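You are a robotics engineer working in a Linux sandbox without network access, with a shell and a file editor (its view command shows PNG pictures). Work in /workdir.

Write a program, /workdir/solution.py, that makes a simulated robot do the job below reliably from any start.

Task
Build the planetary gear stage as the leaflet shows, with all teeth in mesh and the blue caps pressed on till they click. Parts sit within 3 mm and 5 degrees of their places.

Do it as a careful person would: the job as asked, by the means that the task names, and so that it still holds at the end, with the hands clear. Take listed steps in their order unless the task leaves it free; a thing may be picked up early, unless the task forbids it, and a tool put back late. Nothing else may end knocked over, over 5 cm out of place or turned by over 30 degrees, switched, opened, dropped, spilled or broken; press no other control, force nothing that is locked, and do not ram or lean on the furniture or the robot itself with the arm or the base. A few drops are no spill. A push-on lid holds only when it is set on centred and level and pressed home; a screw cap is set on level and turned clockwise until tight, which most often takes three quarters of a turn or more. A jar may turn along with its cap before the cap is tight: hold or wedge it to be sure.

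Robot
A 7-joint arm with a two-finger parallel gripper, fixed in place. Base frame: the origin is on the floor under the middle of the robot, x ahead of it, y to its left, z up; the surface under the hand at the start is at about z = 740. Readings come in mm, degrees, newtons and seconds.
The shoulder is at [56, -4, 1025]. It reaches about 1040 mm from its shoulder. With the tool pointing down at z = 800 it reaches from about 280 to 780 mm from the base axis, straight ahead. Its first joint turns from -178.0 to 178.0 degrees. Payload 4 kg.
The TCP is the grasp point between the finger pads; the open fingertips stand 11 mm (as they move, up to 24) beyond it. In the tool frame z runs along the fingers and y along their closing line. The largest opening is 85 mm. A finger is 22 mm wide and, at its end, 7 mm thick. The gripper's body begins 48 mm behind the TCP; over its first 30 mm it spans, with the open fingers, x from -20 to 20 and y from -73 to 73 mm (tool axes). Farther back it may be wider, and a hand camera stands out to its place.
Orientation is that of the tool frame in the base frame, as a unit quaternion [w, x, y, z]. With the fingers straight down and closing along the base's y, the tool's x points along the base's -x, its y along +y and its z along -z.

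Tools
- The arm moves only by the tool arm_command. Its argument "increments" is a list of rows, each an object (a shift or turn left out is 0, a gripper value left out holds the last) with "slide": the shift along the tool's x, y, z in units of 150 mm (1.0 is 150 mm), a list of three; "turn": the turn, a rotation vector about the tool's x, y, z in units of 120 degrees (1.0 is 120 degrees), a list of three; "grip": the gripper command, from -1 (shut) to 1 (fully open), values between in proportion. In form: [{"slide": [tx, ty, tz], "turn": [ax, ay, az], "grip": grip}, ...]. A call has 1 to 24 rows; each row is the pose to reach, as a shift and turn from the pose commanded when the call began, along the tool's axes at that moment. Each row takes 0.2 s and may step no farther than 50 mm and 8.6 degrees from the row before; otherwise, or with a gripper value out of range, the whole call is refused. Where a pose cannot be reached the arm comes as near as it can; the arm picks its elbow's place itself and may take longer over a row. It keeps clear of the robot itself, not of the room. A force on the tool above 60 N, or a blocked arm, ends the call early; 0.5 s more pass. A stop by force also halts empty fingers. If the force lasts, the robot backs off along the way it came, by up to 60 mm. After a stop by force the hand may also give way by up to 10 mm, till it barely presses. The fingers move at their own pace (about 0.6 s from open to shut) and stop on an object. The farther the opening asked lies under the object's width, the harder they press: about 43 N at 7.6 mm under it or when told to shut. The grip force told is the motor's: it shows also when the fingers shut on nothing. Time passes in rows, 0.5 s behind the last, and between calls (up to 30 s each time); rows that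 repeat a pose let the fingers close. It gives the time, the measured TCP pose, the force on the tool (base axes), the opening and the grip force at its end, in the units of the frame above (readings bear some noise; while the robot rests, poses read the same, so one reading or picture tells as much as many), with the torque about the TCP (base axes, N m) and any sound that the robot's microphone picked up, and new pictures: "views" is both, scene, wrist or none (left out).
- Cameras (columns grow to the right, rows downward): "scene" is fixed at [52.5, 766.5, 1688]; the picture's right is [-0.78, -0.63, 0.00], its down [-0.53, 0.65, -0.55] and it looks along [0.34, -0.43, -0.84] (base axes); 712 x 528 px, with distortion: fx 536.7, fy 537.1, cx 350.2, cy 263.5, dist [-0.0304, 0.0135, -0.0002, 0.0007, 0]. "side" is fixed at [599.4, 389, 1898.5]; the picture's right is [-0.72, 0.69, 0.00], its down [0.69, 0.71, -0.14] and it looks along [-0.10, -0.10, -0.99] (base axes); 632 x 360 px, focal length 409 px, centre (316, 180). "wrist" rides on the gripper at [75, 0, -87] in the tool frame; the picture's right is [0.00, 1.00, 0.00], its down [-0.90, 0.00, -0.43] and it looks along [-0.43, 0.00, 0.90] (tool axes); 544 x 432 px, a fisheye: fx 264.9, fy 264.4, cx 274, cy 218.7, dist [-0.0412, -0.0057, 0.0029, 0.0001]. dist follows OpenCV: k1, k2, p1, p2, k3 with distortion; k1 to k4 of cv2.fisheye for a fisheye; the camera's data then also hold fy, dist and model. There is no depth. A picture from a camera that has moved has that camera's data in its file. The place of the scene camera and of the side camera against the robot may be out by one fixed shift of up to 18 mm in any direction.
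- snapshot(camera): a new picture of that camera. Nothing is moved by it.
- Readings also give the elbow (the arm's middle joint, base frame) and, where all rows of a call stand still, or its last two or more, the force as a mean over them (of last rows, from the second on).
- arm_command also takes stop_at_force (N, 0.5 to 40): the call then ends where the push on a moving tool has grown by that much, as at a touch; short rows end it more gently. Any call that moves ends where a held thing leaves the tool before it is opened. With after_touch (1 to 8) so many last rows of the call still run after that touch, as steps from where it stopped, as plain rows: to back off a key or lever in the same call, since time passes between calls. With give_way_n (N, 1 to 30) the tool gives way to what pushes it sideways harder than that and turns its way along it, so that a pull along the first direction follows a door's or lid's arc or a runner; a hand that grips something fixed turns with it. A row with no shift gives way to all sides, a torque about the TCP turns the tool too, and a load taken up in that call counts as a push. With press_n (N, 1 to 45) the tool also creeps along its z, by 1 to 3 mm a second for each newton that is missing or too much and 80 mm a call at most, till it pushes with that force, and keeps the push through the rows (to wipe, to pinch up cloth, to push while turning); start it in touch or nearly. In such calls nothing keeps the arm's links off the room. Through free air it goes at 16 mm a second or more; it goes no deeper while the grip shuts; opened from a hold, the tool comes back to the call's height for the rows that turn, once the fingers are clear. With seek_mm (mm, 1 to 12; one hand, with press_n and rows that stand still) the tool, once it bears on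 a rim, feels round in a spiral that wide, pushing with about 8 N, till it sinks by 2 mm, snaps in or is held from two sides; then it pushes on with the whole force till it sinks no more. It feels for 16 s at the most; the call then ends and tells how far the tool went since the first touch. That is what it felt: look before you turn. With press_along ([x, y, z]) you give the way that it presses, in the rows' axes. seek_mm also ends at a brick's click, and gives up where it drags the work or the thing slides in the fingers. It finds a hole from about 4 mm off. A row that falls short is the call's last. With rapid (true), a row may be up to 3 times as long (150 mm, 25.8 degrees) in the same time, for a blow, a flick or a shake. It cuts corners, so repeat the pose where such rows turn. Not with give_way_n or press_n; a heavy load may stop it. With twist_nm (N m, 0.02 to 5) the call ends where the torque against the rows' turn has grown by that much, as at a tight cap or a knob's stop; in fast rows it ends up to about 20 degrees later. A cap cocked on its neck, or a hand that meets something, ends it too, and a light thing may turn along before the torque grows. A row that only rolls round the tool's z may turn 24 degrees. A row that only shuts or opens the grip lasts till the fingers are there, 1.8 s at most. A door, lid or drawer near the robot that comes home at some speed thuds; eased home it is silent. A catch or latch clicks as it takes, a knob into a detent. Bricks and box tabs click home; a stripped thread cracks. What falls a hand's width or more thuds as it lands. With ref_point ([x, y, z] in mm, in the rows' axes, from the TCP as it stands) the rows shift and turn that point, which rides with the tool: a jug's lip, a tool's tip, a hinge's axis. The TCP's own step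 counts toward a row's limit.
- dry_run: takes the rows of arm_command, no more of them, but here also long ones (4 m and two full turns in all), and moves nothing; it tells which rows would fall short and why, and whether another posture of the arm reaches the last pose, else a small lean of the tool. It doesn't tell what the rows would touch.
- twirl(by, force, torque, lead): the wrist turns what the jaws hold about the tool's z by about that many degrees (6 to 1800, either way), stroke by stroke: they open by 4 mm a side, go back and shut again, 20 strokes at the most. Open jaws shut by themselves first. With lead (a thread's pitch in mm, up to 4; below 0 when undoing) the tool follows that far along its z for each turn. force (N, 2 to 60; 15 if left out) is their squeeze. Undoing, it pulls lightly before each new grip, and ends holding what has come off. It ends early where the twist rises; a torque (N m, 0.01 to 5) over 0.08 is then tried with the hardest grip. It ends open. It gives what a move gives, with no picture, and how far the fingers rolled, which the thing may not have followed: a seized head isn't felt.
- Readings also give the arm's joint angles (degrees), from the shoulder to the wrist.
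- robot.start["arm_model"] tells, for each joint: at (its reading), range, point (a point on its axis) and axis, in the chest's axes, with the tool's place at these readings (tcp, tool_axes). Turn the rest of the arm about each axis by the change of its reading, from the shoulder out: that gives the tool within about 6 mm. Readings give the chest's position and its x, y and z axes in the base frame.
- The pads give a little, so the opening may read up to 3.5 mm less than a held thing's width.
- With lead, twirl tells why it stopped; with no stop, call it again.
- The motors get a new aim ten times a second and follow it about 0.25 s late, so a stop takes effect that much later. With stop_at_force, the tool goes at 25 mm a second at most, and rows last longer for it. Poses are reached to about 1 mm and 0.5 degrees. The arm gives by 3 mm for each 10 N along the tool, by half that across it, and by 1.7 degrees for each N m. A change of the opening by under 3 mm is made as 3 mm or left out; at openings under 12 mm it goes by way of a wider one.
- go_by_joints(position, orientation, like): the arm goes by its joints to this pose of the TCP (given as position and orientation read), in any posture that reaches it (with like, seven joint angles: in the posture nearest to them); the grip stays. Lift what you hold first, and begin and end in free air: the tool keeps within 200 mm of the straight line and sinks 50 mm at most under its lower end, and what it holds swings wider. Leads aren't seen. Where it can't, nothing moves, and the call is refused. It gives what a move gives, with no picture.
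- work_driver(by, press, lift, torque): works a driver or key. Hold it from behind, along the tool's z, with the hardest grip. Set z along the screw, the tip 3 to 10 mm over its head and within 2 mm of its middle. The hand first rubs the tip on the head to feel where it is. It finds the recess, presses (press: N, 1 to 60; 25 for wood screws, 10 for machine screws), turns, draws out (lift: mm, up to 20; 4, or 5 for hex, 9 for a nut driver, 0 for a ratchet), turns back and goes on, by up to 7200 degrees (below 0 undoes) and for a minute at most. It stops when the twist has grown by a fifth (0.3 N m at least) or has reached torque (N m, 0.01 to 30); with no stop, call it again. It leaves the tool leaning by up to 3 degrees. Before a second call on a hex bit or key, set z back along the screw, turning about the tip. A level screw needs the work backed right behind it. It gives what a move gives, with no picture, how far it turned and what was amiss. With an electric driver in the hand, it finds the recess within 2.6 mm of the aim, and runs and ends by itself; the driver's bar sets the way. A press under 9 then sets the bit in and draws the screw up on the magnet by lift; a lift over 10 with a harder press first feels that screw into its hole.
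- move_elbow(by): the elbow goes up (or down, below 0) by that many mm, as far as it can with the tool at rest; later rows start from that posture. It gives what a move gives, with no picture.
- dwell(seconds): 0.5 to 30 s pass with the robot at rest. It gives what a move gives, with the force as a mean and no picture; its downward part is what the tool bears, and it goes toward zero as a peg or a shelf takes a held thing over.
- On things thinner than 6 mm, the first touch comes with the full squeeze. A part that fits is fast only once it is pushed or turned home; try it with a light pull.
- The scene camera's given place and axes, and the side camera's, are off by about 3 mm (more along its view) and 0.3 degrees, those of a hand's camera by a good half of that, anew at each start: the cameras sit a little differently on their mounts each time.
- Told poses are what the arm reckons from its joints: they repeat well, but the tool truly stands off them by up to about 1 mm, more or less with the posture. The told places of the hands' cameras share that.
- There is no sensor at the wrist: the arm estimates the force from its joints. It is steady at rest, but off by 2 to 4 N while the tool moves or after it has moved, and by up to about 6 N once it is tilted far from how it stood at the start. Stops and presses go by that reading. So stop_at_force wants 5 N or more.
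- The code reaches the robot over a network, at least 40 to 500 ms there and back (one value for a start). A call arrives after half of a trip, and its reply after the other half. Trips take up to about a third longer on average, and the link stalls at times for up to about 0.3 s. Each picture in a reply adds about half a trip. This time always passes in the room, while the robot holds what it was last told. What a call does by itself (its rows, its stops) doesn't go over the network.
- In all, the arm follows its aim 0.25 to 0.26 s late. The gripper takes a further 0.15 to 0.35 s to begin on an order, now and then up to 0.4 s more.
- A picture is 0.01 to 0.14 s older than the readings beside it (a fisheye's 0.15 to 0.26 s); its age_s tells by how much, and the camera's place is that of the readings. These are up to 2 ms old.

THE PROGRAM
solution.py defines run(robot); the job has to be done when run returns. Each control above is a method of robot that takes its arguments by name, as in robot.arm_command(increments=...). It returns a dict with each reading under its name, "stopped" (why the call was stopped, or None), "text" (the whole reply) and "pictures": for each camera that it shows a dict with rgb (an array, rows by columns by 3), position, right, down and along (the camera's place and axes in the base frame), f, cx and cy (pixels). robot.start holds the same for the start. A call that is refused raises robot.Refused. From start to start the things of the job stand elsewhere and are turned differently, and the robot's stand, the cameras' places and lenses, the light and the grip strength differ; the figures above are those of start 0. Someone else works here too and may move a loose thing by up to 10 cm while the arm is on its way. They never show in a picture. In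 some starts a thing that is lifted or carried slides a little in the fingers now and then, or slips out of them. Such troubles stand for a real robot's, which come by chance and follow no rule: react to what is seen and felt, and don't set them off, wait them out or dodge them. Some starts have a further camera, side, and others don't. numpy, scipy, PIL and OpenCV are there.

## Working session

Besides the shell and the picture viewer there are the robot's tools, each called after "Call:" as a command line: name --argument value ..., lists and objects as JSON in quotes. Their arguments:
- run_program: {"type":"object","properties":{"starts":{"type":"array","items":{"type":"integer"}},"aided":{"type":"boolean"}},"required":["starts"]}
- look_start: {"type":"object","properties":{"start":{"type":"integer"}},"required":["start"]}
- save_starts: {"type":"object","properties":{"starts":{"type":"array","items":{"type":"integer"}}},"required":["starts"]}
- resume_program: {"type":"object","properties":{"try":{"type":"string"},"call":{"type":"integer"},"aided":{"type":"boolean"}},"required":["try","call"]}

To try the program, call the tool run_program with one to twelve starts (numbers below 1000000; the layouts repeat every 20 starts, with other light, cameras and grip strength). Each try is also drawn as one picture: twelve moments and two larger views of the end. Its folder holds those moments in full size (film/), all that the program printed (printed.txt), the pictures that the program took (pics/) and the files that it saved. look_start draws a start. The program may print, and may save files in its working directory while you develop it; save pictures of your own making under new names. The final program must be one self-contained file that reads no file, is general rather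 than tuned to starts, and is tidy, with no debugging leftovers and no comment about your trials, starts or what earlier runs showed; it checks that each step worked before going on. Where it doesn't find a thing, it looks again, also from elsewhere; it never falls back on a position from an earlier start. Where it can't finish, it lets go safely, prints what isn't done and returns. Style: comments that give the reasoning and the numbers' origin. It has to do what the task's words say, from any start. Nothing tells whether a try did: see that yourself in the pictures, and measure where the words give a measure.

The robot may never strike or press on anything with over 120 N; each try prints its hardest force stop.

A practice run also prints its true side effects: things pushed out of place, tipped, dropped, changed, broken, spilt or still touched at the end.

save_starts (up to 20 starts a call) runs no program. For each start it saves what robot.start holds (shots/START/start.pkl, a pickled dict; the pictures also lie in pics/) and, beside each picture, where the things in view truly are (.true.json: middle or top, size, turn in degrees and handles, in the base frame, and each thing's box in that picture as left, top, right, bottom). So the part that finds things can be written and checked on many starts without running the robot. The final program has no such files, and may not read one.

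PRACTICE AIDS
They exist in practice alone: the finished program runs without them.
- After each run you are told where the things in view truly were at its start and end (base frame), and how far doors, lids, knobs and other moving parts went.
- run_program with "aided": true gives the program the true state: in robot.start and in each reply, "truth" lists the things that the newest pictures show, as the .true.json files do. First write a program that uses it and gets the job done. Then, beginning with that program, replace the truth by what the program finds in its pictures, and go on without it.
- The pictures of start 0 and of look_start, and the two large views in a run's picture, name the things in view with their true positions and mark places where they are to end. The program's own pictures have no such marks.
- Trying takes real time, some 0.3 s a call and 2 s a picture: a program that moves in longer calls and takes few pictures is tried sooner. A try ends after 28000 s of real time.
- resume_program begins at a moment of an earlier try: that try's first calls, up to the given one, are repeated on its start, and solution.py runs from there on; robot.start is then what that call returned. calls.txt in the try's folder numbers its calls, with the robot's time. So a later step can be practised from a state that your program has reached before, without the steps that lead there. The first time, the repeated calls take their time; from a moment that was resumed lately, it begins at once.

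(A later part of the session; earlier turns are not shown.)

```bash
cd /workdir && cat src/30_view.py src/40_bench.py
```

```text
def hand_boxes(opening, margin):
    """The fingers and their linkage as (low corner, high corner) in the tool frame."""
    half, tip = opening / 2, tip_length(opening)
    right = [((-11, half, tip - 38), (11, half + 7, tip)), ((-8, half + 6, tip - 50), (8, half + 14, tip - 16)),
             ((-19, half, -120), (19, half + 17, tip - 46)), ((-10, half, -120), (10, half + 40, tip - 48))]
    left = [((low[0], -high[1], low[2]), (high[0], -low[1], high[2])) for low, high in right]
    boxes = [*right, *left, ((-25, -50, -120), (25, 50, -52))]
    return [(np.array(low) - margin, np.array(high) + margin) for low, high in boxes]


class View:
    """One picture of the wrist camera, with the camera's and the hand's pose at that moment."""

    def __init__(self, picture, tool, opening, mount):
        axes = np.array([picture["right"], picture["down"], picture["along"]], float).T
        self.told = Pose(picture["position"], Rotation.from_matrix(axes).as_matrix())
        self.camera = self.told @ mount
        self.tool, self.opening = tool, opening
        self.focus = np.array([picture["f"], picture["fy"]])
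        self.middle = np.array([picture["cx"], picture["cy"]])
        self.lens = np.array(picture["dist"], float)
        self.rgb = np.asarray(picture["rgb"], np.float32)
        self.size = np.array(self.rgb.shape[1::-1])
        smooth = cv2.GaussianBlur(self.rgb, (0, 0), 0.9) + 8
        red, blue = np.log(smooth[..., 0] / smooth[..., 1]), np.log(smooth[..., 2] / smooth[..., 1])
        # The green mat is the grey card: colours are taken relative to it, which removes the cast.
        mat = (red < -0.12) & (blue < 0.12) & (red + blue < -0.18) & (smooth[..., 1] > 50)
        if mat.sum() < 500:
            mat = smooth[..., 1] > 20
        self.red, self.blue = red - np.median(red[mat]), blue - np.median(blue[mat])
        self.balanced = self.rgb / np.median(self.rgb[mat], axis=0)
        self.slopes = {}

    def colours(self):
        """For the mat and each material, which pixels show it; "open" is all that the hand leaves free."""
        pixels = np.stack(np.meshgrid(*(np.arange(1.5, n, 4) for n in self.size)), -1)
        rays = self.rays(pixels)
        free = self.shows(self.camera.p + 300 * rays, 4) & (rays[..., 2] < -0.5)
        free = cv2.resize(free.astype(np.uint8), tuple(self.size), interpolation=cv2.INTER_NEAREST) > 0
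        other = (np.abs(self.red) > 0.11) | (np.abs(self.blue) > 0.14)
        bronze = (self.red > 0.3) & (self.blue < -0.25)
        red = (self.red > 0.75) & (self.blue > -0.3)
        blue = (self.blue > 0.3) & (self.blue > self.red + 0.2)
        grey = other & ~(bronze | red | blue)
        masks = {"open": free, "mat": ~other, "steel": grey, "dark": grey, "bronze": bronze, "red": red, "blue": blue}
        return {name: (mask & free).astype(np.float32) for name, mask in masks.items()}

    def from_above(self, grid, *names):
        pixels = self.project(grid).astype(np.float32)
        return [cv2.remap(self.colours[name], pixels, None, cv2.INTER_LINEAR) for name in names]

    def steepness(self, points):
        """Cosine of the angle from the vertical under which points are seen."""
        way = self.camera.p - points
        return way[..., 2] / np.linalg.norm(way, axis=-1)

    def bend(self, angle):
        return angle * (1 + angle ** 2 * np.polyval(self.lens[::-1], angle ** 2))

    def project(self, points):
        local = self.camera.local(points)
        off = np.maximum(np.hypot(local[..., 0], local[..., 1]), 1e-9)
        angle = np.minimum(np.arctan2(off, local[..., 2]), 1.5)
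        return local[..., :2] * (self.bend(angle) / off)[..., None] * self.focus + self.middle

    def rays(self, pixels):
        flat = (pixels - self.middle) / self.focus
        off = np.maximum(np.linalg.norm(flat, axis=-1), 1e-9)
        angle = np.interp(off, self.bend(np.linspace(0, 1.5, 600)), np.linspace(0, 1.5, 600))
        local = np.concatenate([flat * (np.sin(angle) / off)[..., None], np.cos(angle)[..., None]], -1)
        return local @ self.camera.R.T

    def on_level(self, pixels, z):
        rays = self.rays(pixels)
        return self.camera.p + rays * ((z - self.camera.p[2]) / np.minimum(rays[..., 2:], -1e-3))

    def shows(self, points, margin=1.0):
        """Which points lie in the fisheye's round picture and not behind the hand."""
        pixels = self.project(points)
        seen = ((pixels > 3) & (pixels < self.size - 4)).all(-1)
        seen &= np.linalg.norm(pixels - self.size / 2, axis=-1) < self.size[0] / 2 - 6
        eye = self.tool.local(self.camera.p)
        way = self.tool.local(points) - eye + 1e-9
        for low, high in hand_boxes(self.opening, margin):
            a, b = (low - eye) / way, (high - eye) / way
            enter, leave = np.minimum(a, b).max(-1), np.maximum(a, b).min(-1)
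            seen &= ~((enter < leave) & (enter < 1) & (leave > 0))
        return seen

    def slope(self, channel, blur):
        """Gradient of a colour channel, scaled so that a clear edge gives about 1 at any blur."""
        if (channel, blur) not in self.slopes:
            image = self.balanced @ np.float32(CHANNEL_WEIGHTS[CHANNELS[channel]])
            image = cv2.GaussianBlur(image, (0, 0), blur) * (math.hypot(blur, 1.0) / 0.08)
            self.slopes[channel, blur] = np.dstack(np.gradient(image)[::-1])
        return self.slopes[channel, blur]

    def slope_at(self, pixels, channels, blur):
        """Gradients at pixels of shape (edges, samples, 2), each edge in its own channel."""
        out = np.zeros(pixels.shape, np.float32)
        for channel in np.unique(channels):
            pick = channels == channel
            out[pick] = cv2.remap(self.slope(int(channel), blur), pixels[pick].astype(np.float32), None,
                                  cv2.INTER_LINEAR)
        return out


class Outline:
    """The edges of a part at its pose, as far as one view shows them past the hand and other parts."""

    def __init__(self, view, part, others=(), most=2000):
        rows = part.shape.edges(part.pose.local(view.camera.p))
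        rows = rows[::1 + len(rows) // most]
        points = part.pose.place(rows[:, :3])
        seen = view.shows(points)
        for other in {part, *others}:
            seen &= ~other.shape.hides(other.pose.local(points), other.pose.local(view.camera.p))
        self.view = view
        self.points, along = points[seen], rows[seen, 3:6] @ part.pose.R.T
        self.sign, self.weight, self.channel = rows[seen, 6:].T
        self.pixels = view.project(self.points)
        along = view.project(self.points + 0.1 * along) - self.pixels
        along /= np.maximum(np.linalg.norm(along, axis=1, keepdims=True), 1e-9)
        # Seen from above, the inside of an anticlockwise outline is on this side in the picture.
        self.inward = np.stack([along[:, 1], -along[:, 0]], 1)
        self.per_mm = np.stack([(view.project(self.points + 0.1 * e) - self.pixels) * 10 for e in np.eye(3)], -1)

    def strength(self, offsets, blur):
        """How much each edge shows when moved by offsets (edges, samples, 2): below 0 speaks against it."""
        slope = self.view.slope_at(self.pixels[:, None] + offsets, self.channel, blur)
        across = slope[..., 0] * self.inward[:, :1] + slope[..., 1] * self.inward[:, 1:]
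        aside = np.abs(slope[..., 0] * self.inward[:, 1:] - slope[..., 1] * self.inward[:, :1])
        return np.where(self.sign[:, None] == 0, np.abs(across), across * self.sign[:, None]), aside

    def agreement(self, shifts, blur):
        """Mean edge support, -1 to 1, for each of these shifts of the part (mm, base axes)."""
        if len(self.points) < 12:
            return np.full(len(shifts), -1.0)
        across, aside = self.strength(shifts @ self.per_mm.transpose(0, 2, 1), blur)
        return self.weight @ np.tanh(across - 0.5 * aside * (across > 0)) / self.weight.sum()

    def misfit(self, window):
        """Distance in pixels from each edge to the picture's edge near it, and how far to trust that."""
        steps = np.arange(-window - 0.5, window + 0.51, 0.25)
        across, _ = self.strength(self.inward[:, None] * steps[:, None], 0.7)
        peak = (across[:, 1:-1] >= across[:, :-2]) & (across[:, 1:-1] > across[:, 2:])
        best = (np.where(peak, across[:, 1:-1], 0) * np.exp(-0.5 * (steps[1:-1] / window) ** 2)).argmax(1) + 1
        row = np.arange(len(best))
        height = across[row, best] * peak[row, best - 1]
        # The middle of the slope's hump is steadier than its highest sample.
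        hump = np.maximum(across - 0.7 * height[:, None], 0) * (np.abs(steps - steps[best, None]) < 1.1)
        return hump @ steps / np.maximum(hump.sum(1), 1e-6), np.clip(1.5 * height - 0.3, 0, 1)

    def rates(self, frame):
        """Pixels by which each edge moves inward per mm along, and per degree about, the frame's axes."""
        shift = np.einsum("ni,nij->nj", self.inward, self.per_mm)
        return np.hstack([shift @ frame.R, np.radians(np.cross(self.points - frame.p, shift)) @ frame.R])


def search(view, part, reach, turn=180.0, others=()):
    """The part at its best-supported pose within reach mm and turn degrees of where it is."""
    shape, pose = part.shape, part.pose
    others = [other for other in others if other is not part]
    pixel = np.linalg.norm(pose.p - view.camera.p) / view.focus[0]
    turn = min(turn, shape.period / 2)
    count = math.ceil(math.radians(turn) * min(shape.radius, 40) / max(pixel, 0.7))
    # First the place, at a few turns only; then every turn, close to that place.
    coarse = max(pixel, reach / 8)
    for step, steps, turns in ((coarse, math.ceil(reach / coarse), min(count, 5)), (0.6 * coarse, 1, count)):
        line = np.arange(-steps, steps + 1) * step
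        shifts = np.array([(x, y, 0.0) for x in line for y in line])
        tried = []
        for angle in np.linspace(-turn, turn, 2 * turns + 1):
            turned = Pose(pose.p, pose.R @ spin([0, 0, angle]))
            support = Outline(view, Part(part.kind, turned), others, most=200).agreement(shifts, 0.7)
            tried.append(Part(part.kind, Pose(pose.p + shifts[support.argmax()], turned.R), float(support.max())))
        best = max(tried, key=lambda entry: entry.support)
        pose = Pose(best.pose.p, pose.R)
    return best


def refine(views, parts, doubt, others=(), mount_doubt=(0,) * 6):
    """Moves the parts as one body to the least-squares fit of their edges; gives the share explained.

    doubt: how far they may be out in x, y, z (mm) and about x, y, z (degrees); 0 holds that fixed.
    mount_doubt: the same for the camera on its mount, in the camera's axes; the views are corrected.
    """
    doubt = np.maximum(np.array([*doubt, *mount_doubt], float), 1e-4)
    moved = np.zeros(12)
    for window in (5.0, 4.0, 3.0) * bool(max(mount_doubt)) + (2.5, 2.0, 1.5, 1.25, 1.0, 1.0):
        normal, pull = np.diag(doubt ** -2), -moved * doubt ** -2
        hits = total = 0.0
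        pivot = Pose(parts[0].pose.p)
        for view in views:
            for part in parts:
                outline = Outline(view, part, [*parts, *others])
                if len(outline.points) < 12:
                    continue
                gap, trust = outline.misfit(window)
                rows = np.hstack([outline.rates(pivot), -outline.rates(view.camera)])
                # Neighbouring samples share their errors, so each counts as good to a pixel only.
                weight = outline.weight * trust / (1 + (2.5 * gap / window) ** 2)
                normal += rows.T @ (rows * weight[:, None])
                pull += rows.T @ (gap * weight)
                hits += outline.weight @ ((trust > 0.3) & (np.abs(gap) < 0.8))
                total += outline.weight.sum()
        change = np.linalg.solve(normal, pull)
        moved += change
        for part in parts:
            part.pose = pivot @ Pose(change[:3], spin(change[3:6])) @ pivot.inverse() @ part.pose
        for view in views:
            view.camera = view.camera @ Pose(change[6:9], spin(change[9:]))
    return hits / max(total, 1e-6)


COUNTS = {"carrier": 1, "bearing": 2, "sun": 1, "bush": 4, "planet": 4, "ring": 1, "plate": 1, "cap": 4,
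          "hub": 1, "star": 1}
GRID = 2.5


def level_grid(middle, half, z):
    line = np.arange(-half, half + 1, GRID)
    return np.stack(np.meshgrid(middle[0] + line, middle[1] + line, [z], indexing="ij"), -1)[:, :, 0]


def band_mean(image, inner, outer):
    """Mean of a top-down image over a ring of these radii (mm) round each cell."""
    line = np.arange(-math.ceil(outer / GRID), math.ceil(outer / GRID) + 1) * GRID
    radius = np.hypot(line[:, None], line)
    kernel = ((radius >= inner) & (radius <= outer)).astype(np.float32)
    return cv2.filter2D(image, -1, kernel / kernel.sum(), borderType=cv2.BORDER_CONSTANT)


def patches(view, kind):
    """Places where a patch of the part's colour and size lies on the mat, each with its worth."""
    shape = SHAPES[kind]
    grid = level_grid(view.camera.p, 1.5 * (view.camera.p[2] - BENCH_Z), BENCH_Z + shape.level)
    colour, mat, free = view.from_above(grid, shape.colour, "mat", "open")
    inside = (56, 65) if kind == "ring" else (0.4 * shape.radius, 0.85 * shape.radius)
    outside = (shape.radius + 3, shape.radius + 9)
    seen = band_mean(free, *inside)
    core = band_mean(colour, *inside) / (seen + 1e-3)
    halo = band_mean(mat, *outside) / (band_mean(free, *outside) + 1e-3)
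    fit = cv2.GaussianBlur(core + halo - 1, (0, 0), 1.0) * (seen > 0.75)
    peaks = (fit == ndimage.maximum_filter(fit, int(shape.radius / GRID) * 2 + 1)) & (fit > 0.35)
    return [(worth, np.array([*p[:2], BENCH_Z]), view)
            for worth, p in zip((fit * seen ** 2 * view.steepness(grid) ** 2)[peaks], grid[peaks])]


def detect(views, kinds=COUNTS):
    """The upright parts of these kinds that the views show on the mat, the surest first."""
    found = []
    for kind in sorted(kinds, key=lambda kind: -SHAPES[kind].radius):
        shape, tried = SHAPES[kind], []
        for _, p, view in sorted((c for view in views for c in patches(view, kind)), key=lambda c: -c[0]):
            guess = Part(kind, upright(p))
            if (sum(overlap(guess, other) for other in tried) < 2
                    and not any(other.support > 0.78 and overlap(guess, other) for other in found)):
                tried.append(guess)
                found.append(search(view, guess, 5 + shape.radius / 7))
    parts = []
    for part in sorted(found, key=lambda part: -part.support):
        if part.support > 0.55 and not any(overlap(part, other) for other in parts):
            parts.append(part)
    return parts


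def overlap(a, b):
    return np.linalg.norm(a.pose.p[:2] - b.pose.p[:2]) < 0.8 * (a.shape.radius + b.shape.radius)


class Bench:
    """What stands where: the parts, the leaflet, and whatever else is not bare mat."""
    LEAFLET_HALF_WIDTH, LEAFLET_HEIGHT, LEAFLET_LEAN = 210.0, 265.0, 27.0
    CLUTTER_HEIGHT = 22.0

    def __init__(self):
        self.grid = level_grid((400, 250), 900, BENCH_Z)
        self.mat, self.seen = np.zeros((2, *self.grid.shape[:2]), np.float32)
        self.parts, self.leaflet, self.clutter_distance = [], None, None

    def cell(self, points):
        cells = np.rint((points[..., :2] - self.grid[0, 0, :2]) / GRID).astype(int)
        return tuple(np.moveaxis(np.clip(cells, 0, len(self.grid) - 1), -1, 0))

    def add(self, view):
        """Steep views hide the least behind tall things, so they outvote slanting ones."""
        steep = view.steepness(self.grid)
        near = steep > 0.5
        for total, image in zip((self.mat, self.seen), ("mat", "open")):
            pixels = np.clip(np.rint(view.project(self.grid[near])).astype(int), 0, view.size - 1)
            total[near] += view.colours[image][pixels[:, 1], pixels[:, 0]] * steep[near] ** 6

    def bare(self):
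        return self.mat > 0.5 * self.seen + 1e-6

    def mat_near(self, point, reach):
        near = np.linalg.norm(self.grid[..., :2] - point[:2], axis=-1) < reach
        return self.bare()[near].mean()

    def map_obstacles(self, carrier):
        bare = self.bare()
        clutter = ~bare
        for part in self.parts:
            clutter &= np.linalg.norm(self.grid[..., :2] - part.pose.p[:2], axis=-1) > part.shape.radius + 12
        clutter = ndimage.binary_opening(clutter, np.ones((5, 5)))
        self.clutter_distance = ndimage.distance_transform_edt(~clutter) * GRID
        # The leaflet's foot: a straight edge as long as the sheet, with mat before it and beside it.
        sign = np.where(bare, -1, self.seen > 0).astype(np.float32)
        offsets = level_grid((0, 0), 260, 0.0)
        near = np.linalg.norm(self.grid[..., :2] - carrier.pose.p[:2], axis=-1) < 400
        best = -np.inf
        for yaw in bearing_of(carrier.pose.p) + np.arange(-60, 61, 2):
            depth, side, _ = np.moveaxis(upright((0, 0, 0), yaw).local(offsets), -1, 0)
            sheet = (depth > 0) & (depth < 40) & (np.abs(side) < self.LEAFLET_HALF_WIDTH)
            round_it = (depth > -20) & (depth < 40) & (np.abs(side) < self.LEAFLET_HALF_WIDTH + 40) & ~sheet
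            fit = cv2.filter2D(sign, -1, np.float32(sheet / sheet.sum() - round_it / round_it.sum()))[near]
            if fit.max() > best:
                best, self.leaflet = fit.max(), upright(self.grid[near][fit.argmax()], yaw)

    def leaflet_room(self, points):
        depth, side, z = np.moveaxis(self.leaflet.local(points), -1, 0)
        lean = math.radians(self.LEAFLET_LEAN)
        outside = np.stack([z * math.sin(lean) - depth * math.cos(lean), np.abs(side) - self.LEAFLET_HALF_WIDTH,
                            z - self.LEAFLET_HEIGHT])
        return np.linalg.norm(np.maximum(outside, 0), axis=0) + np.minimum(outside.max(0), 0)

    def room(self, points, apart_from=None):
        """Distance (mm) from the nearest of the points to any obstacle; below 0 they are inside one."""
        room = np.minimum(self.leaflet_room(points), np.maximum(
            self.clutter_distance[self.cell(points)], points[:, 2] - BENCH_Z - self.CLUTTER_HEIGHT))
        for part in self.parts:
            if part is not apart_from:
                aside = np.linalg.norm(points[:, :2] - part.pose.p[:2], axis=1)
                for radius, height in part.shape.columns:
                    room = np.minimum(room, np.maximum(aside - radius, points[:, 2] - part.pose.p[2] - height))
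        return float(room.min())
```

```bash
cd /workdir && cat src/50_job.py src/90_dev.py; cat dev.py lg.py o1.py
```

```text
class Grip:
    def __init__(self, width, tips, aside=0.0, spare=5.0):
        self.width, self.tips, self.aside, self.spare = width, tips, aside, spare


GRIPS = {"bearing": Grip(35, 6.5), "sun": Grip(15, 52), "bush": Grip(16, 14), "planet": Grip(26, 15.5),
         "ring": Grip(14, 5, aside=59), "plate": Grip(44, 8), "cap": Grip(18, 3.5),
         "hub": Grip(40, 6), "star": Grip(40, 4)}
RELAY_GRIPS = {**GRIPS, "bearing": Grip(35, 1.5), "planet": Grip(44, 2), "bush": Grip(16, 8), "cap": Grip(18, 1.5),
               "star": Grip(40, 1.5)}
TRAVEL_Z = BENCH_Z + 118


class Trouble(Exception):
    pass


def hand_points(opening):
    half, tip = opening / 2, tip_length(opening)
    slabs = [((-11, 11), (half, half + 9), tip), ((-20, 20), (half, half + 28), tip - 36),
             ((-20, 20), (0, min(half + 40, 73)), -48), ((55, 100), (0, 25), -70), ((-75, -40), (0, 40), -75),
             ((-75, 100), (0, 45), -120)]
    spread = lambda low, high: np.linspace(low, high, 2 + int((high - low) / 10))
    return np.array([(x, side * y, z) for xs, ys, z in slabs for x in spread(*xs) for y in spread(*ys)
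                     for side in (1, -1)])


def reachable(p, heading, lean):
    wrist = p - 309.5 * hand_axes(heading, lean)[:, 2]
    return np.linalg.norm(wrist - SHOULDER) < 724 and abs(wrap(heading - bearing_of(p))) <= 160


def grasp_point(pose, grip, heading, lean, side=1):
    R = hand_axes(heading, lean)
    tips = pose.p + UP * (grip.tips + 11 * abs(math.sin(math.radians(lean)))) + side * grip.aside * R[:, 1]
    return tips - tip_length(grip.width) * R[:, 2]


def raised(p, z):
    return np.array([p[0], p[1], z])


class Builder:
    def __init__(self, robot):
        self.arm, self.bench = Arm(robot), Bench()
        self.mount = Pose([0, 0, 0])
        self.stack, self.held, self.in_hand, self.grip = [], None, None, None

    def view(self):
        arm = self.arm
        return View(arm.reply["pictures"]["wrist"], Pose(arm.p, arm.R), arm.opening, self.mount)

    def survey(self):
        arm, bench = self.arm, self.bench
        arm.raise_elbow(polar(420, bearing_of(arm.p), 1000))
        stations = [(polar(distance, bearing, 955), bearing, lean)
                    for distance, lean in ((430, 8), (620, 14)) for bearing in range(-60, 121, 26)]
        views, stop = [], min(stations, key=lambda s: np.linalg.norm(s[0] - arm.p))
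        while stop:
            stations = [s for s in stations if s is not stop]
            arm.go(stop, look=True)
            views.append(self.view())
            bench.add(views[-1])
            over_mat = [s for s in stations if bench.mat_near(polar(range_of(s[0]) + 60, s[1], 0), 100) > 0.25]
            stop = min(over_mat, key=lambda s: np.linalg.norm(s[0] - arm.p), default=None)
        parts = detect(views)
        log("survey", len(views), " ".join(f"{p.kind}:{p.support:.2f}" for p in parts))
        bench.parts = [part for kind, count in COUNTS.items() for part in [p for p in parts if p.kind == kind][:count]]
        self.carrier = next(part for part in bench.parts if part.kind == "carrier")
        self.stack = [self.carrier]
        bench.map_obstacles(self.carrier)

    def calibrate(self):
        views, p = [], self.carrier.pose.p
        bearing = bearing_of(p)
        for z, turn in ((935, 0), (935, 130), (845, 130), (845, 0), (845, -130), (935, -130)):
            self.travel(raised(p, z), bearing + turn, 0, look=True)
            views.append(self.view())
            keep(views[-1], "calib", self.stack)
        self.carrier.pose = search(views[0], self.carrier, 6).pose
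        share = refine(views, self.stack, (5, 5, 1, 0, 0, 5), mount_doubt=(2, 2, 2, 0.3, 0.3, 0.3))
        self.mount = views[0].told.inverse() @ views[0].camera
        log("calib", share, self.mount.p, spin_of(self.mount.R), views[0].tool.local(views[0].camera.p),
            views[0].tool.R.T @ views[0].camera.R[:, 2], self.carrier.pose.p, self.carrier.pose.yaw)

    def body_points(self):
        points = hand_points(self.arm.opening)
        if self.held:
            rim = np.column_stack([circle(self.held.shape.radius)[::15], np.zeros(12)])
            points = np.vstack([points, self.in_hand.place(rim)])
        return points

    def travel(self, p, heading, lean, opening=None, look=False):
        """To a pose above everything on the bench; round the front of the leaflet where it is in the way."""
        arm, leaflet, points = self.arm, self.bench.leaflet, self.body_points()
        goal = (p, bearing_of(p) + wrap(heading - bearing_of(p)), lean)
        routes = [[goal]] + [[(arm.aim_p - back * leaflet.R[:, 0], arm.heading, arm.lean),
                              (p - back * leaflet.R[:, 0], *goal[1:]), goal] for back in (50, 100, 160)]
        room = lambda route: min(20, *(self.bench.leaflet_room(points @ R.T + q).min() for q, R in arm.path(route)))
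        reply = arm.go(*max(routes, key=room), opening=opening, look=look)
        if reply["stopped"] or np.linalg.norm(arm.p - p) > 3:
            log("TRAVEL", p, arm.p, reply["text"])

    def travel_height(self, R):
        return TRAVEL_Z - (self.body_points() @ R[2]).min()

    def rise(self, opening=None):
        arm = self.arm
        arm.go((raised(arm.aim_p, max(arm.aim_p[2], self.travel_height(arm.aim_R))), arm.heading, arm.lean), opening=opening)

    def lower(self, p, heading, lean, force, step=5.0, look=False):
        """Slowly along a straight line, stopping at a touch; tells whether there was one."""
        arm = self.arm
        arm.heading, arm.lean = heading, lean
        count = min(20, max(1, math.ceil(np.linalg.norm(p - arm.aim_p) / step)))
        poses = [(arm.aim_p + (p - arm.aim_p) * i / count, hand_axes(heading, lean)) for i in range(1, count + 1)]
        reply = arm.send(poses + poses[-1:] * (2 if look else 0), stop_at_force=force, **({"views": "wrist"} if look else {}))
        log("  lower", arm.p - p, np.array(reply["force"]), reply["stopped"], sound(reply))
        return reply["stopped"] is not None

    def fingers(self, opening):
        reply = self.arm.send([(self.arm.aim_p, self.arm.aim_R)], opening)
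        log("  fingers", opening, reply["gripper_width"], reply["gripper_force"], np.array(reply["force"]), sound(reply))

    def grasps(self, part, grip, leans, phase):
        """The ways to take a part that the arm reaches, as (room round the hand, heading, lean, side)."""
        points, bearing = hand_points(grip.width + 2 * grip.spare), bearing_of(part.pose.p)
        headings = bearing + np.arange(-150, 151, 10)
        if phase is not None:
            headings = part.pose.yaw + phase + np.arange(0, 359, part.shape.period)
        options = []
        for lean in leans:
            for heading in headings:
                for side in (1, -1) if grip.aside else (1,):
                    p, R = grasp_point(part.pose, grip, heading, lean, side), hand_axes(heading, lean)
                    if reachable(p, heading, lean) and reachable(p + UP * (TRAVEL_Z - BENCH_Z), heading, lean):
                        room = self.bench.room(points @ R.T + p, apart_from=part)
                        cost = -min(room, 12) + abs(wrap(heading - bearing)) / 60 + abs(lean) / 5
                        options.append((cost, room, bearing + wrap(heading - bearing), lean, side))
        return sorted(options)

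    def spot(self, part, views, reach, turn):
        view = views[-1]
        found = search(view, part, reach, turn)
        share = refine(views, [found], (3, 3, 0.8 * (len(views) > 1), 0, 0, 5))
        log("  see", part.kind, found.pose.p - part.pose.p, f"{wrap(found.pose.yaw - part.pose.yaw):.1f} {found.support:.2f} {share:.2f}")
        keep(view, "pick", [found])
        if found.support < 0.55:
            known = [p for p in self.bench.parts if p is not part]
            new = [p for p in detect([view], [part.kind]) if not any(overlap(p, other) for other in known)]
            if not new:
                raise Trouble(f"lost a {part.kind}")
            part.pose = new[0].pose
            log("  MOVED", part.pose.p)
            return False
        part.pose = found.pose
        return True

    def take(self, part, grip, leans, phase):
        arm = self.arm
        for _ in range(4):
            options = self.grasps(part, grip, leans, phase)
            if not options:
                return False
            _, room, heading, lean, side = options[0]
            log("take", part.kind, f"range {range_of(part.pose.p):.0f} room {room:.1f} heading {heading - bearing_of(part.pose.p):.0f} lean {lean}")
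            grasp = lambda: grasp_point(part.pose, grip, heading, lean, side)
            self.rise()
            R = hand_axes(heading, lean)
            above = raised(grasp(), self.travel_height(R))
            overhead = raised(above - R @ CAMERA_AT, above[2])
            if not reachable(overhead, heading, lean) or self.bench.room(self.body_points() @ R.T + overhead) < 10:
                overhead = above
            self.travel(overhead, heading, lean, opening=grip.width + 2 * grip.spare, look=True)
            yaw, views = part.pose.yaw, [self.view()]
            part.pose.p[2] = self.carrier.pose.p[2]
            if not self.spot(part, views, 5, 180):
                continue
            heading = arm.heading + (wrap(part.pose.yaw - yaw, part.shape.period) if phase is not None else 0)
            arm.go((raised(grasp(), above[2]), heading, lean),
                   (grasp() + UP * (part.shape.height - grip.tips + 8), heading, lean), look=True)
            views.append(self.view())
            if not self.spot(part, views, 2.5, 4):
                continue
            if self.lower(grasp(), heading, lean, 8):
                continue
            self.fingers(0)
            if abs(arm.opening + 1.5 - grip.width) > 3.5:
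                self.fingers(grip.width + 2 * grip.spare)
                continue
            self.held, self.grip = part, grip
            self.in_hand = Pose(arm.p, arm.R).inverse() @ part.pose
            log("  in hand", self.in_hand.p)
            self.in_hand.p[1] = -side * grip.aside
            self.bench.parts.remove(part)
            self.rise()
            return True
        raise Trouble(f"could not take a {part.kind}")

    def let_go(self, spare):
        arm, part = self.arm, self.held
        part.pose = upright(Pose(arm.p, arm.R).place(self.in_hand.p), (Pose(arm.p, arm.R) @ self.in_hand).yaw)
        self.fingers(self.grip.width + 2 * spare)
        self.held = None
        self.bench.parts.append(part)

    def carry_point(self, p, heading, lean):
        return p - hand_axes(heading, lean) @ self.in_hand.p

    def set_down(self):
        arm, part = self.arm, self.held
        turn, lean = arm.heading - bearing_of(arm.p), arm.lean
        points, best = self.body_points(), None
        for distance in range(420, 641, 20):
            for bearing in bearing_of(arm.p) + np.arange(-40, 41, 2.5):
                spot = polar(distance, bearing, BENCH_Z)
                room = self.bench.room(spot[None]) - part.shape.radius
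                if room > 15:
                    p = self.carry_point(spot, bearing + turn, lean)
                    room = min(room, 20 + self.bench.room(points @ hand_axes(bearing + turn, lean).T + p))
                    cost = -min(room, 45) + np.linalg.norm(p - arm.p) / 40
                    if best is None or cost < best[0]:
                        best = (cost, p, bearing + turn)
        _, p, heading = best
        log("set down", p, best[0])
        self.travel(raised(p, self.travel_height(hand_axes(heading, lean))), heading, lean)
        arm.go((p + UP * 12, arm.heading, lean), look=True)
        self.see_held(self.view())
        self.lower(p - UP * 3, arm.heading, lean, 6, step=2.5)
        self.let_go(5)
        part.pose.p[2] = BENCH_Z
        self.rise()

    def see_held(self, view):
        part, tool = self.held, view.tool
        part.pose = tool @ self.in_hand
        keep(view, "held", [part], self.stack)
        found = search(view, part, 2.5, 6)
        share = refine([view], [found], (2, 2, 0, 0, 0, 4))
        free = Part(part.kind, found.pose)
        refine([view], [free], (2, 2, 3, 4, 4, 4))
        log("  free", tool.local(free.pose.p) - self.in_hand.p, spin_of(free.pose.R @ part.pose.R.T) @ tool.R)
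        seen = tool.inverse() @ found.pose
        log("  held", seen.p - self.in_hand.p, f"{wrap(found.pose.yaw - part.pose.yaw):.1f} {found.support:.2f} {share:.2f}")
        part.pose = found.pose
        if found.support > 0.5:
            self.in_hand = seen
        return seen

    def see_stack(self, view):
        before = self.carrier.pose
        share = refine([view], self.stack, (2, 2, 0, 0, 0, 0.1), others=[self.held] if self.held else [])
        log("  stack", self.carrier.pose.p - before.p, f"{wrap(self.carrier.pose.yaw - before.yaw):.2f} {share:.2f}")

    def fitted(self, kind):
        return [part for part in self.stack if part.kind == kind]

    def pin_angle(self, pin):
        return self.carrier.pose.yaw + PIN_ANGLES[pin]

    def seat(self, kind, pin, height):
        """Where a part belongs now; for a gear also the turn at which its teeth fall into the gaps."""
        p, yaw = self.carrier.pose.p + UP * height, self.carrier.pose.yaw
        if pin is not None:
            p = p + PIN_CIRCLE * towards(self.pin_angle(pin))
        if kind == "planet":
            angle = self.pin_angle(pin)
            yaw = angle + 180 + 180 / 16 - wrap(self.fitted("sun")[0].pose.yaw - angle, 30) * 12 / 16
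        elif kind == "ring":
            angles = [self.pin_angle(k) + wrap(planet.pose.yaw - self.pin_angle(k), 22.5) * 16 / 44
                      for k, planet in enumerate(self.fitted("planet"))]
            log("  ring phases", wrap(np.array(angles) - angles[0], 360 / 44))
            yaw = angles[0] + np.mean(wrap(np.array(angles) - angles[0], 360 / 44))
        elif kind == "star":
            yaw = self.fitted("hub")[0].pose.yaw + 30
        return upright(p, yaw)

    def approaches(self, kind, pin, height, side=1):
        """Headings and leans in which the hand can bring a part to its seat, the best first."""
        seat, grip = self.seat(kind, pin, height), GRIPS[kind]
        if pin is not None:
            headings = self.pin_angle(pin) + np.array([0, 10, -10, 20, -20])
        elif kind == "star":
            headings = seat.yaw + 90 + np.arange(0, 360, 60)
        else:
            headings = self.carrier.pose.yaw + 45 + np.arange(0, 360, 90)
        options = []
        for lean in (0, 2, 4, 6):
            for k, heading in enumerate(headings):
                p = grasp_point(seat, grip, heading, lean, side)
                if reachable(p, heading, lean) and reachable(raised(p, p[2] - seat.p[2] + TRAVEL_Z), heading, lean):
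                    turn = wrap(heading - bearing_of(p))
                    options.append((lean + (k if pin is not None else abs(turn) / 90), bearing_of(p) + turn, lean))
        return [option[1:] for option in sorted(options)]

    def inspect(self):
        p, arm = self.carrier.pose.p, self.arm
        heading = bearing_of(p) + np.clip(wrap(arm.heading - bearing_of(p)), -70, 70)
        self.rise()
        self.travel(raised(p - CAMERA_AT[0] * towards(heading), self.travel_height(hand_axes(0))), heading, 0, look=True)
        view = self.view()
        new = self.stack.pop()
        before = self.carrier.pose
        share = refine([view], self.stack, (2, 2, 0, 0, 0, 0.15), others=[new])
        log("  stack", self.carrier.pose.p - before.p, f"{wrap(self.carrier.pose.yaw - before.yaw):.2f} {share:.2f}")
        new.pose = self.carrier.pose @ before.inverse() @ new.pose
        self.stack.append(new)
        for part in self.stack[1:]:
            if part is new or (part.kind in ("sun", "planet") and not self.fitted("plate")):
                found = search(view, part, 2 if part is new else 0.1, 180, self.stack)
                share = refine([view], [found], (1, 1, 0, 0, 0, 4), [p for p in self.stack if p is not part])
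                log("  inspect", part.kind, found.pose.p - part.pose.p, f"{wrap(found.pose.yaw - part.pose.yaw):.1f} {found.support:.2f} {share:.2f}")
                part.pose = upright(part.pose.p, found.pose.yaw)
        keep(view, "inspect", self.stack)

    def fit(self, kind, pin, height, entry):
        arm, grip = self.arm, GRIPS[kind]
        log("==", kind, pin, arm.reply["clock"])
        part = min((p for p in self.bench.parts if p.kind == kind and p not in self.stack),
                   key=lambda p: np.linalg.norm(p.pose.p - self.carrier.pose.p))
        heading, lean = self.approaches(kind, pin, height)[0]
        phase = heading - self.seat(kind, pin, height).yaw if kind in ("planet", "ring", "plate", "star") else None
        while not self.take(part, grip, [lean], phase):
            if not self.take(part, RELAY_GRIPS[kind], range(4, 41, 3), phase if kind == "star" else None):
                raise Trouble(f"a {kind} is out of reach")
            self.set_down()
        side = -1 if self.in_hand.p[1] > 20 else 1
        heading = next(h for h, l in self.approaches(kind, pin, height, side) if l == lean)

        def aim():
            seat, turned = self.seat(kind, pin, height), heading
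            if kind in ("planet", "ring", "plate", "star"):
                turned += wrap(seat.yaw - (Pose(seat.p, hand_axes(heading, lean)) @ self.in_hand).yaw, part.shape.period)
            return self.carry_point(seat.p, turned, lean), turned

        p, turned = aim()
        self.travel(raised(p, self.travel_height(hand_axes(turned, lean))), turned, lean)
        arm.go((p + UP * (entry - height + 9), turned, lean), look=True)
        view = self.view()
        seen = self.see_held(view)
        self.see_stack(view)
        p, turned = aim()
        arm.go((p + UP * (entry - height + 3), turned, lean))
        log("  above", arm.p - p, round(wrap(Pose(arm.p, arm.R).yaw - turned), 2), arm.reply["joint angles"])
        for attempt in range(3):
            self.lower(p - UP * 3, turned, lean, 10, step=3)
            if arm.p[2] - p[2] < 2.5:
                break
            reply = arm.send([(arm.aim_p, arm.aim_R)] * 6, press_n=25 if kind == "cap" else 14, seek_mm=3, views="wrist")
            log("  SEEK", arm.p - p, reply["stopped"], sound(reply))
            keep(self.view(), "seek", [part], self.stack)
            if arm.p[2] - p[2] < 2.5:
                break
        reply = arm.send([(arm.aim_p, arm.aim_R)] * 5, press_n=32 if kind == 'cap' else 20, views="wrist")
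        log("  press", arm.p - p, np.array(reply["force"]), sound(reply))
        part.pose = self.seat(kind, pin, height)
        keep(self.view(), "seated", [part], self.stack)
        self.let_go(2 if kind == 'ring' else 3)
        part.pose = upright(self.seat(kind, pin, height).p, part.pose.yaw)
        self.stack.append(part)
        self.inspect()


STEPS = [("bearing", None, 14, 20), ("sun", None, 14, 25), *[("bush", k, 20, 66) for k in range(4)],
         *[("planet", k, 26, 66) for k in range(4)], ("ring", None, 26, 66), ("plate", None, 51, 89),
         *[("cap", k, 57, 66) for k in range(4)], ("bearing", None, 63, 89), ("hub", None, 74, 89),
         ("star", None, 91, 103)]


def build(robot):
    builder = Builder(robot)
    builder.survey()
    builder.calibrate()
    for step in STEPS[:LIMIT]:
        builder.fit(*step)


import pickle, re, traceback
np.set_printoptions(precision=2, suppress=True, linewidth=200)
KEPT = []
LOG = open('log.txt', 'w')
LIMIT = 19
def log(*a):
    print(*[round(x, 2) if isinstance(x, float) else x for x in a], file=LOG, flush=True)
def sound(reply):
    return [f"{k}={v}" for k, v in reply.items() if "sound" in k or "hear" in k] or re.findall(r"[^\n]*(?:click|thud|sound|crack)[^\n]*", reply["text"]) or ""
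def keep(view, tag, parts, others=()):
    f = lambda L: [(p.kind, p.pose.p.copy(), p.pose.R.copy()) for p in L]
    KEPT.append(dict(tag=tag, png=cv2.imencode(".png", view.rgb.astype(np.uint8))[1], told=(view.told.p, view.told.R), camera=(view.camera.p, view.camera.R),
                     tool=(view.tool.p, view.tool.R), opening=view.opening, focus=view.focus, middle=view.middle, lens=view.lens, parts=f(parts), others=f(others)))
def run(robot):
    try:
        build(robot)
    except Exception:
        print(traceback.format_exc())
    pickle.dump(KEPT, open("kept.pkl", "wb"))
import glob, pickle, json, sys, time
for f in sorted(glob.glob('/workdir/src/[0-8]*.py')):
    exec(compile(open(f).read(),f,'exec'))
np.set_printoptions(precision=2,suppress=True,linewidth=200)
NAMES={'planet carrier':'carrier','sealed bearing':'bearing','sun gear':'sun','bronze planet bush':'bush','planet gear':'planet','ring gear':'ring','carrier plate':'plate','coupling hub':'hub','red coupling star':'star'}
YAW0={'planet':11.25,'ring':180/44,'star':30}
def view_of(n,mount=None):
    w,x,y,z=n['orientation']
    return View(n['pictures']['wrist'],Pose(n['position'],Rotation.from_quat([x,y,z,w]).as_matrix()),n['gripper_width'],mount or Pose([0,0,0]))
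def draw(v,parts,others=(),centre=None,half=None,size=300,gain=1.2,dots=True):
    sh,pose=parts[0].shape,parts[0].pose
    X=pose.place(np.array([0,0,sh.height/2])) if centre is None else np.array(centre,float)
    half=half or max(sh.radius*1.25,sh.height*0.55); uv=v.project(X); s=half*265/np.linalg.norm(X-v.camera.p); k=2*s/size
    im=cv2.warpAffine(np.ascontiguousarray(v.rgb[...,::-1]),np.array([[k,0,uv[0]-s],[0,k,uv[1]-s]]),(size,size),flags=cv2.INTER_CUBIC|cv2.WARP_INVERSE_MAP)
    im=np.clip(im*gain,0,255).astype(np.uint8)
    for it in parts if dots else []:
        o=Outline(v,it,[*parts,*others])
        if len(o.points)<2: continue
        gap,tr=o.misfit(1.0)
        for q,g,t in zip((o.pixels-(uv-s))/k,gap,tr):
            cv2.circle(im,(int(round(q[0]*8)),int(round(q[1]*8))),7,(0,255,0) if t>0.3 and abs(g)<0.8 else (0,0,255),-1,cv2.LINE_AA,3)
    return im
def sheet(name,ims,n):
    ims=list(ims); ims+=[ims[0]*0]*(-len(ims)%n)
    cv2.imwrite(name,np.vstack([np.hstack(ims[k:k+n]) for k in range(0,len(ims),n)]))
def load(run):
    out=[]
    for k in pickle.load(open(glob.glob(f'/workdir/runs/{run}*/kept.pkl')[0],'rb')):
        p,R=k['told']; told=Pose(p,R)
        pic=dict(rgb=cv2.imdecode(k['png'],1),position=p,right=R[:,0],down=R[:,1],along=R[:,2],f=k['focus'][0],fy=k['focus'][1],cx=k['middle'][0],cy=k['middle'][1],dist=k['lens'])
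        v=View(pic,Pose(*k['tool']),k['opening'],told.inverse()@Pose(*k['camera']))
        v.tag=k['tag']; v.parts=[Part(a,Pose(b,c)) for a,b,c in k['parts']]; v.others=[Part(a,Pose(b,c)) for a,b,c in k['others']]; v.extra=k.get('extra')
        out.append(v)
    return out
import sys,re
t=open(sys.argv[1]).read()
t=t.replace("stopped in row","@").replace("the force on the tool changed by as much as was asked; the commanded pose now lies on the row's line, as far along as the tool got","touch").replace("; the commanded pose is now the measured one","").replace(" None","")
t=re.sub(r' +',' ',t).replace('[ ','[').replace(' ]',']')
keep=sys.argv[2] if len(sys.argv)>2 else '.'
out=''
for l in t.split('\n'):
    if l.startswith('=='): out+='\n'+l[3:]
    elif re.search(keep,l): out+=' |'+l.rstrip()
print(out)
from dev import *
run,tag=sys.argv[1:3]; n=int(sys.argv[3]) if len(sys.argv)>3 else 4
V=[v for v in load(run) if v.tag in tag.split(',')]
if len(sys.argv)>4: V=eval('V['+sys.argv[4]+']')
ims=[]
for v in V:
    st=v.others if v.others else v.parts
    big=v.tag in('calib','inspect')
    ims.append(draw(v,v.parts+v.others,size=1600//n,half=85 if big else 45,centre=v.parts[0].pose.p+[0,0,30] if big else None,gain=1.1))
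sheet('v/a.png',ims,n)
```

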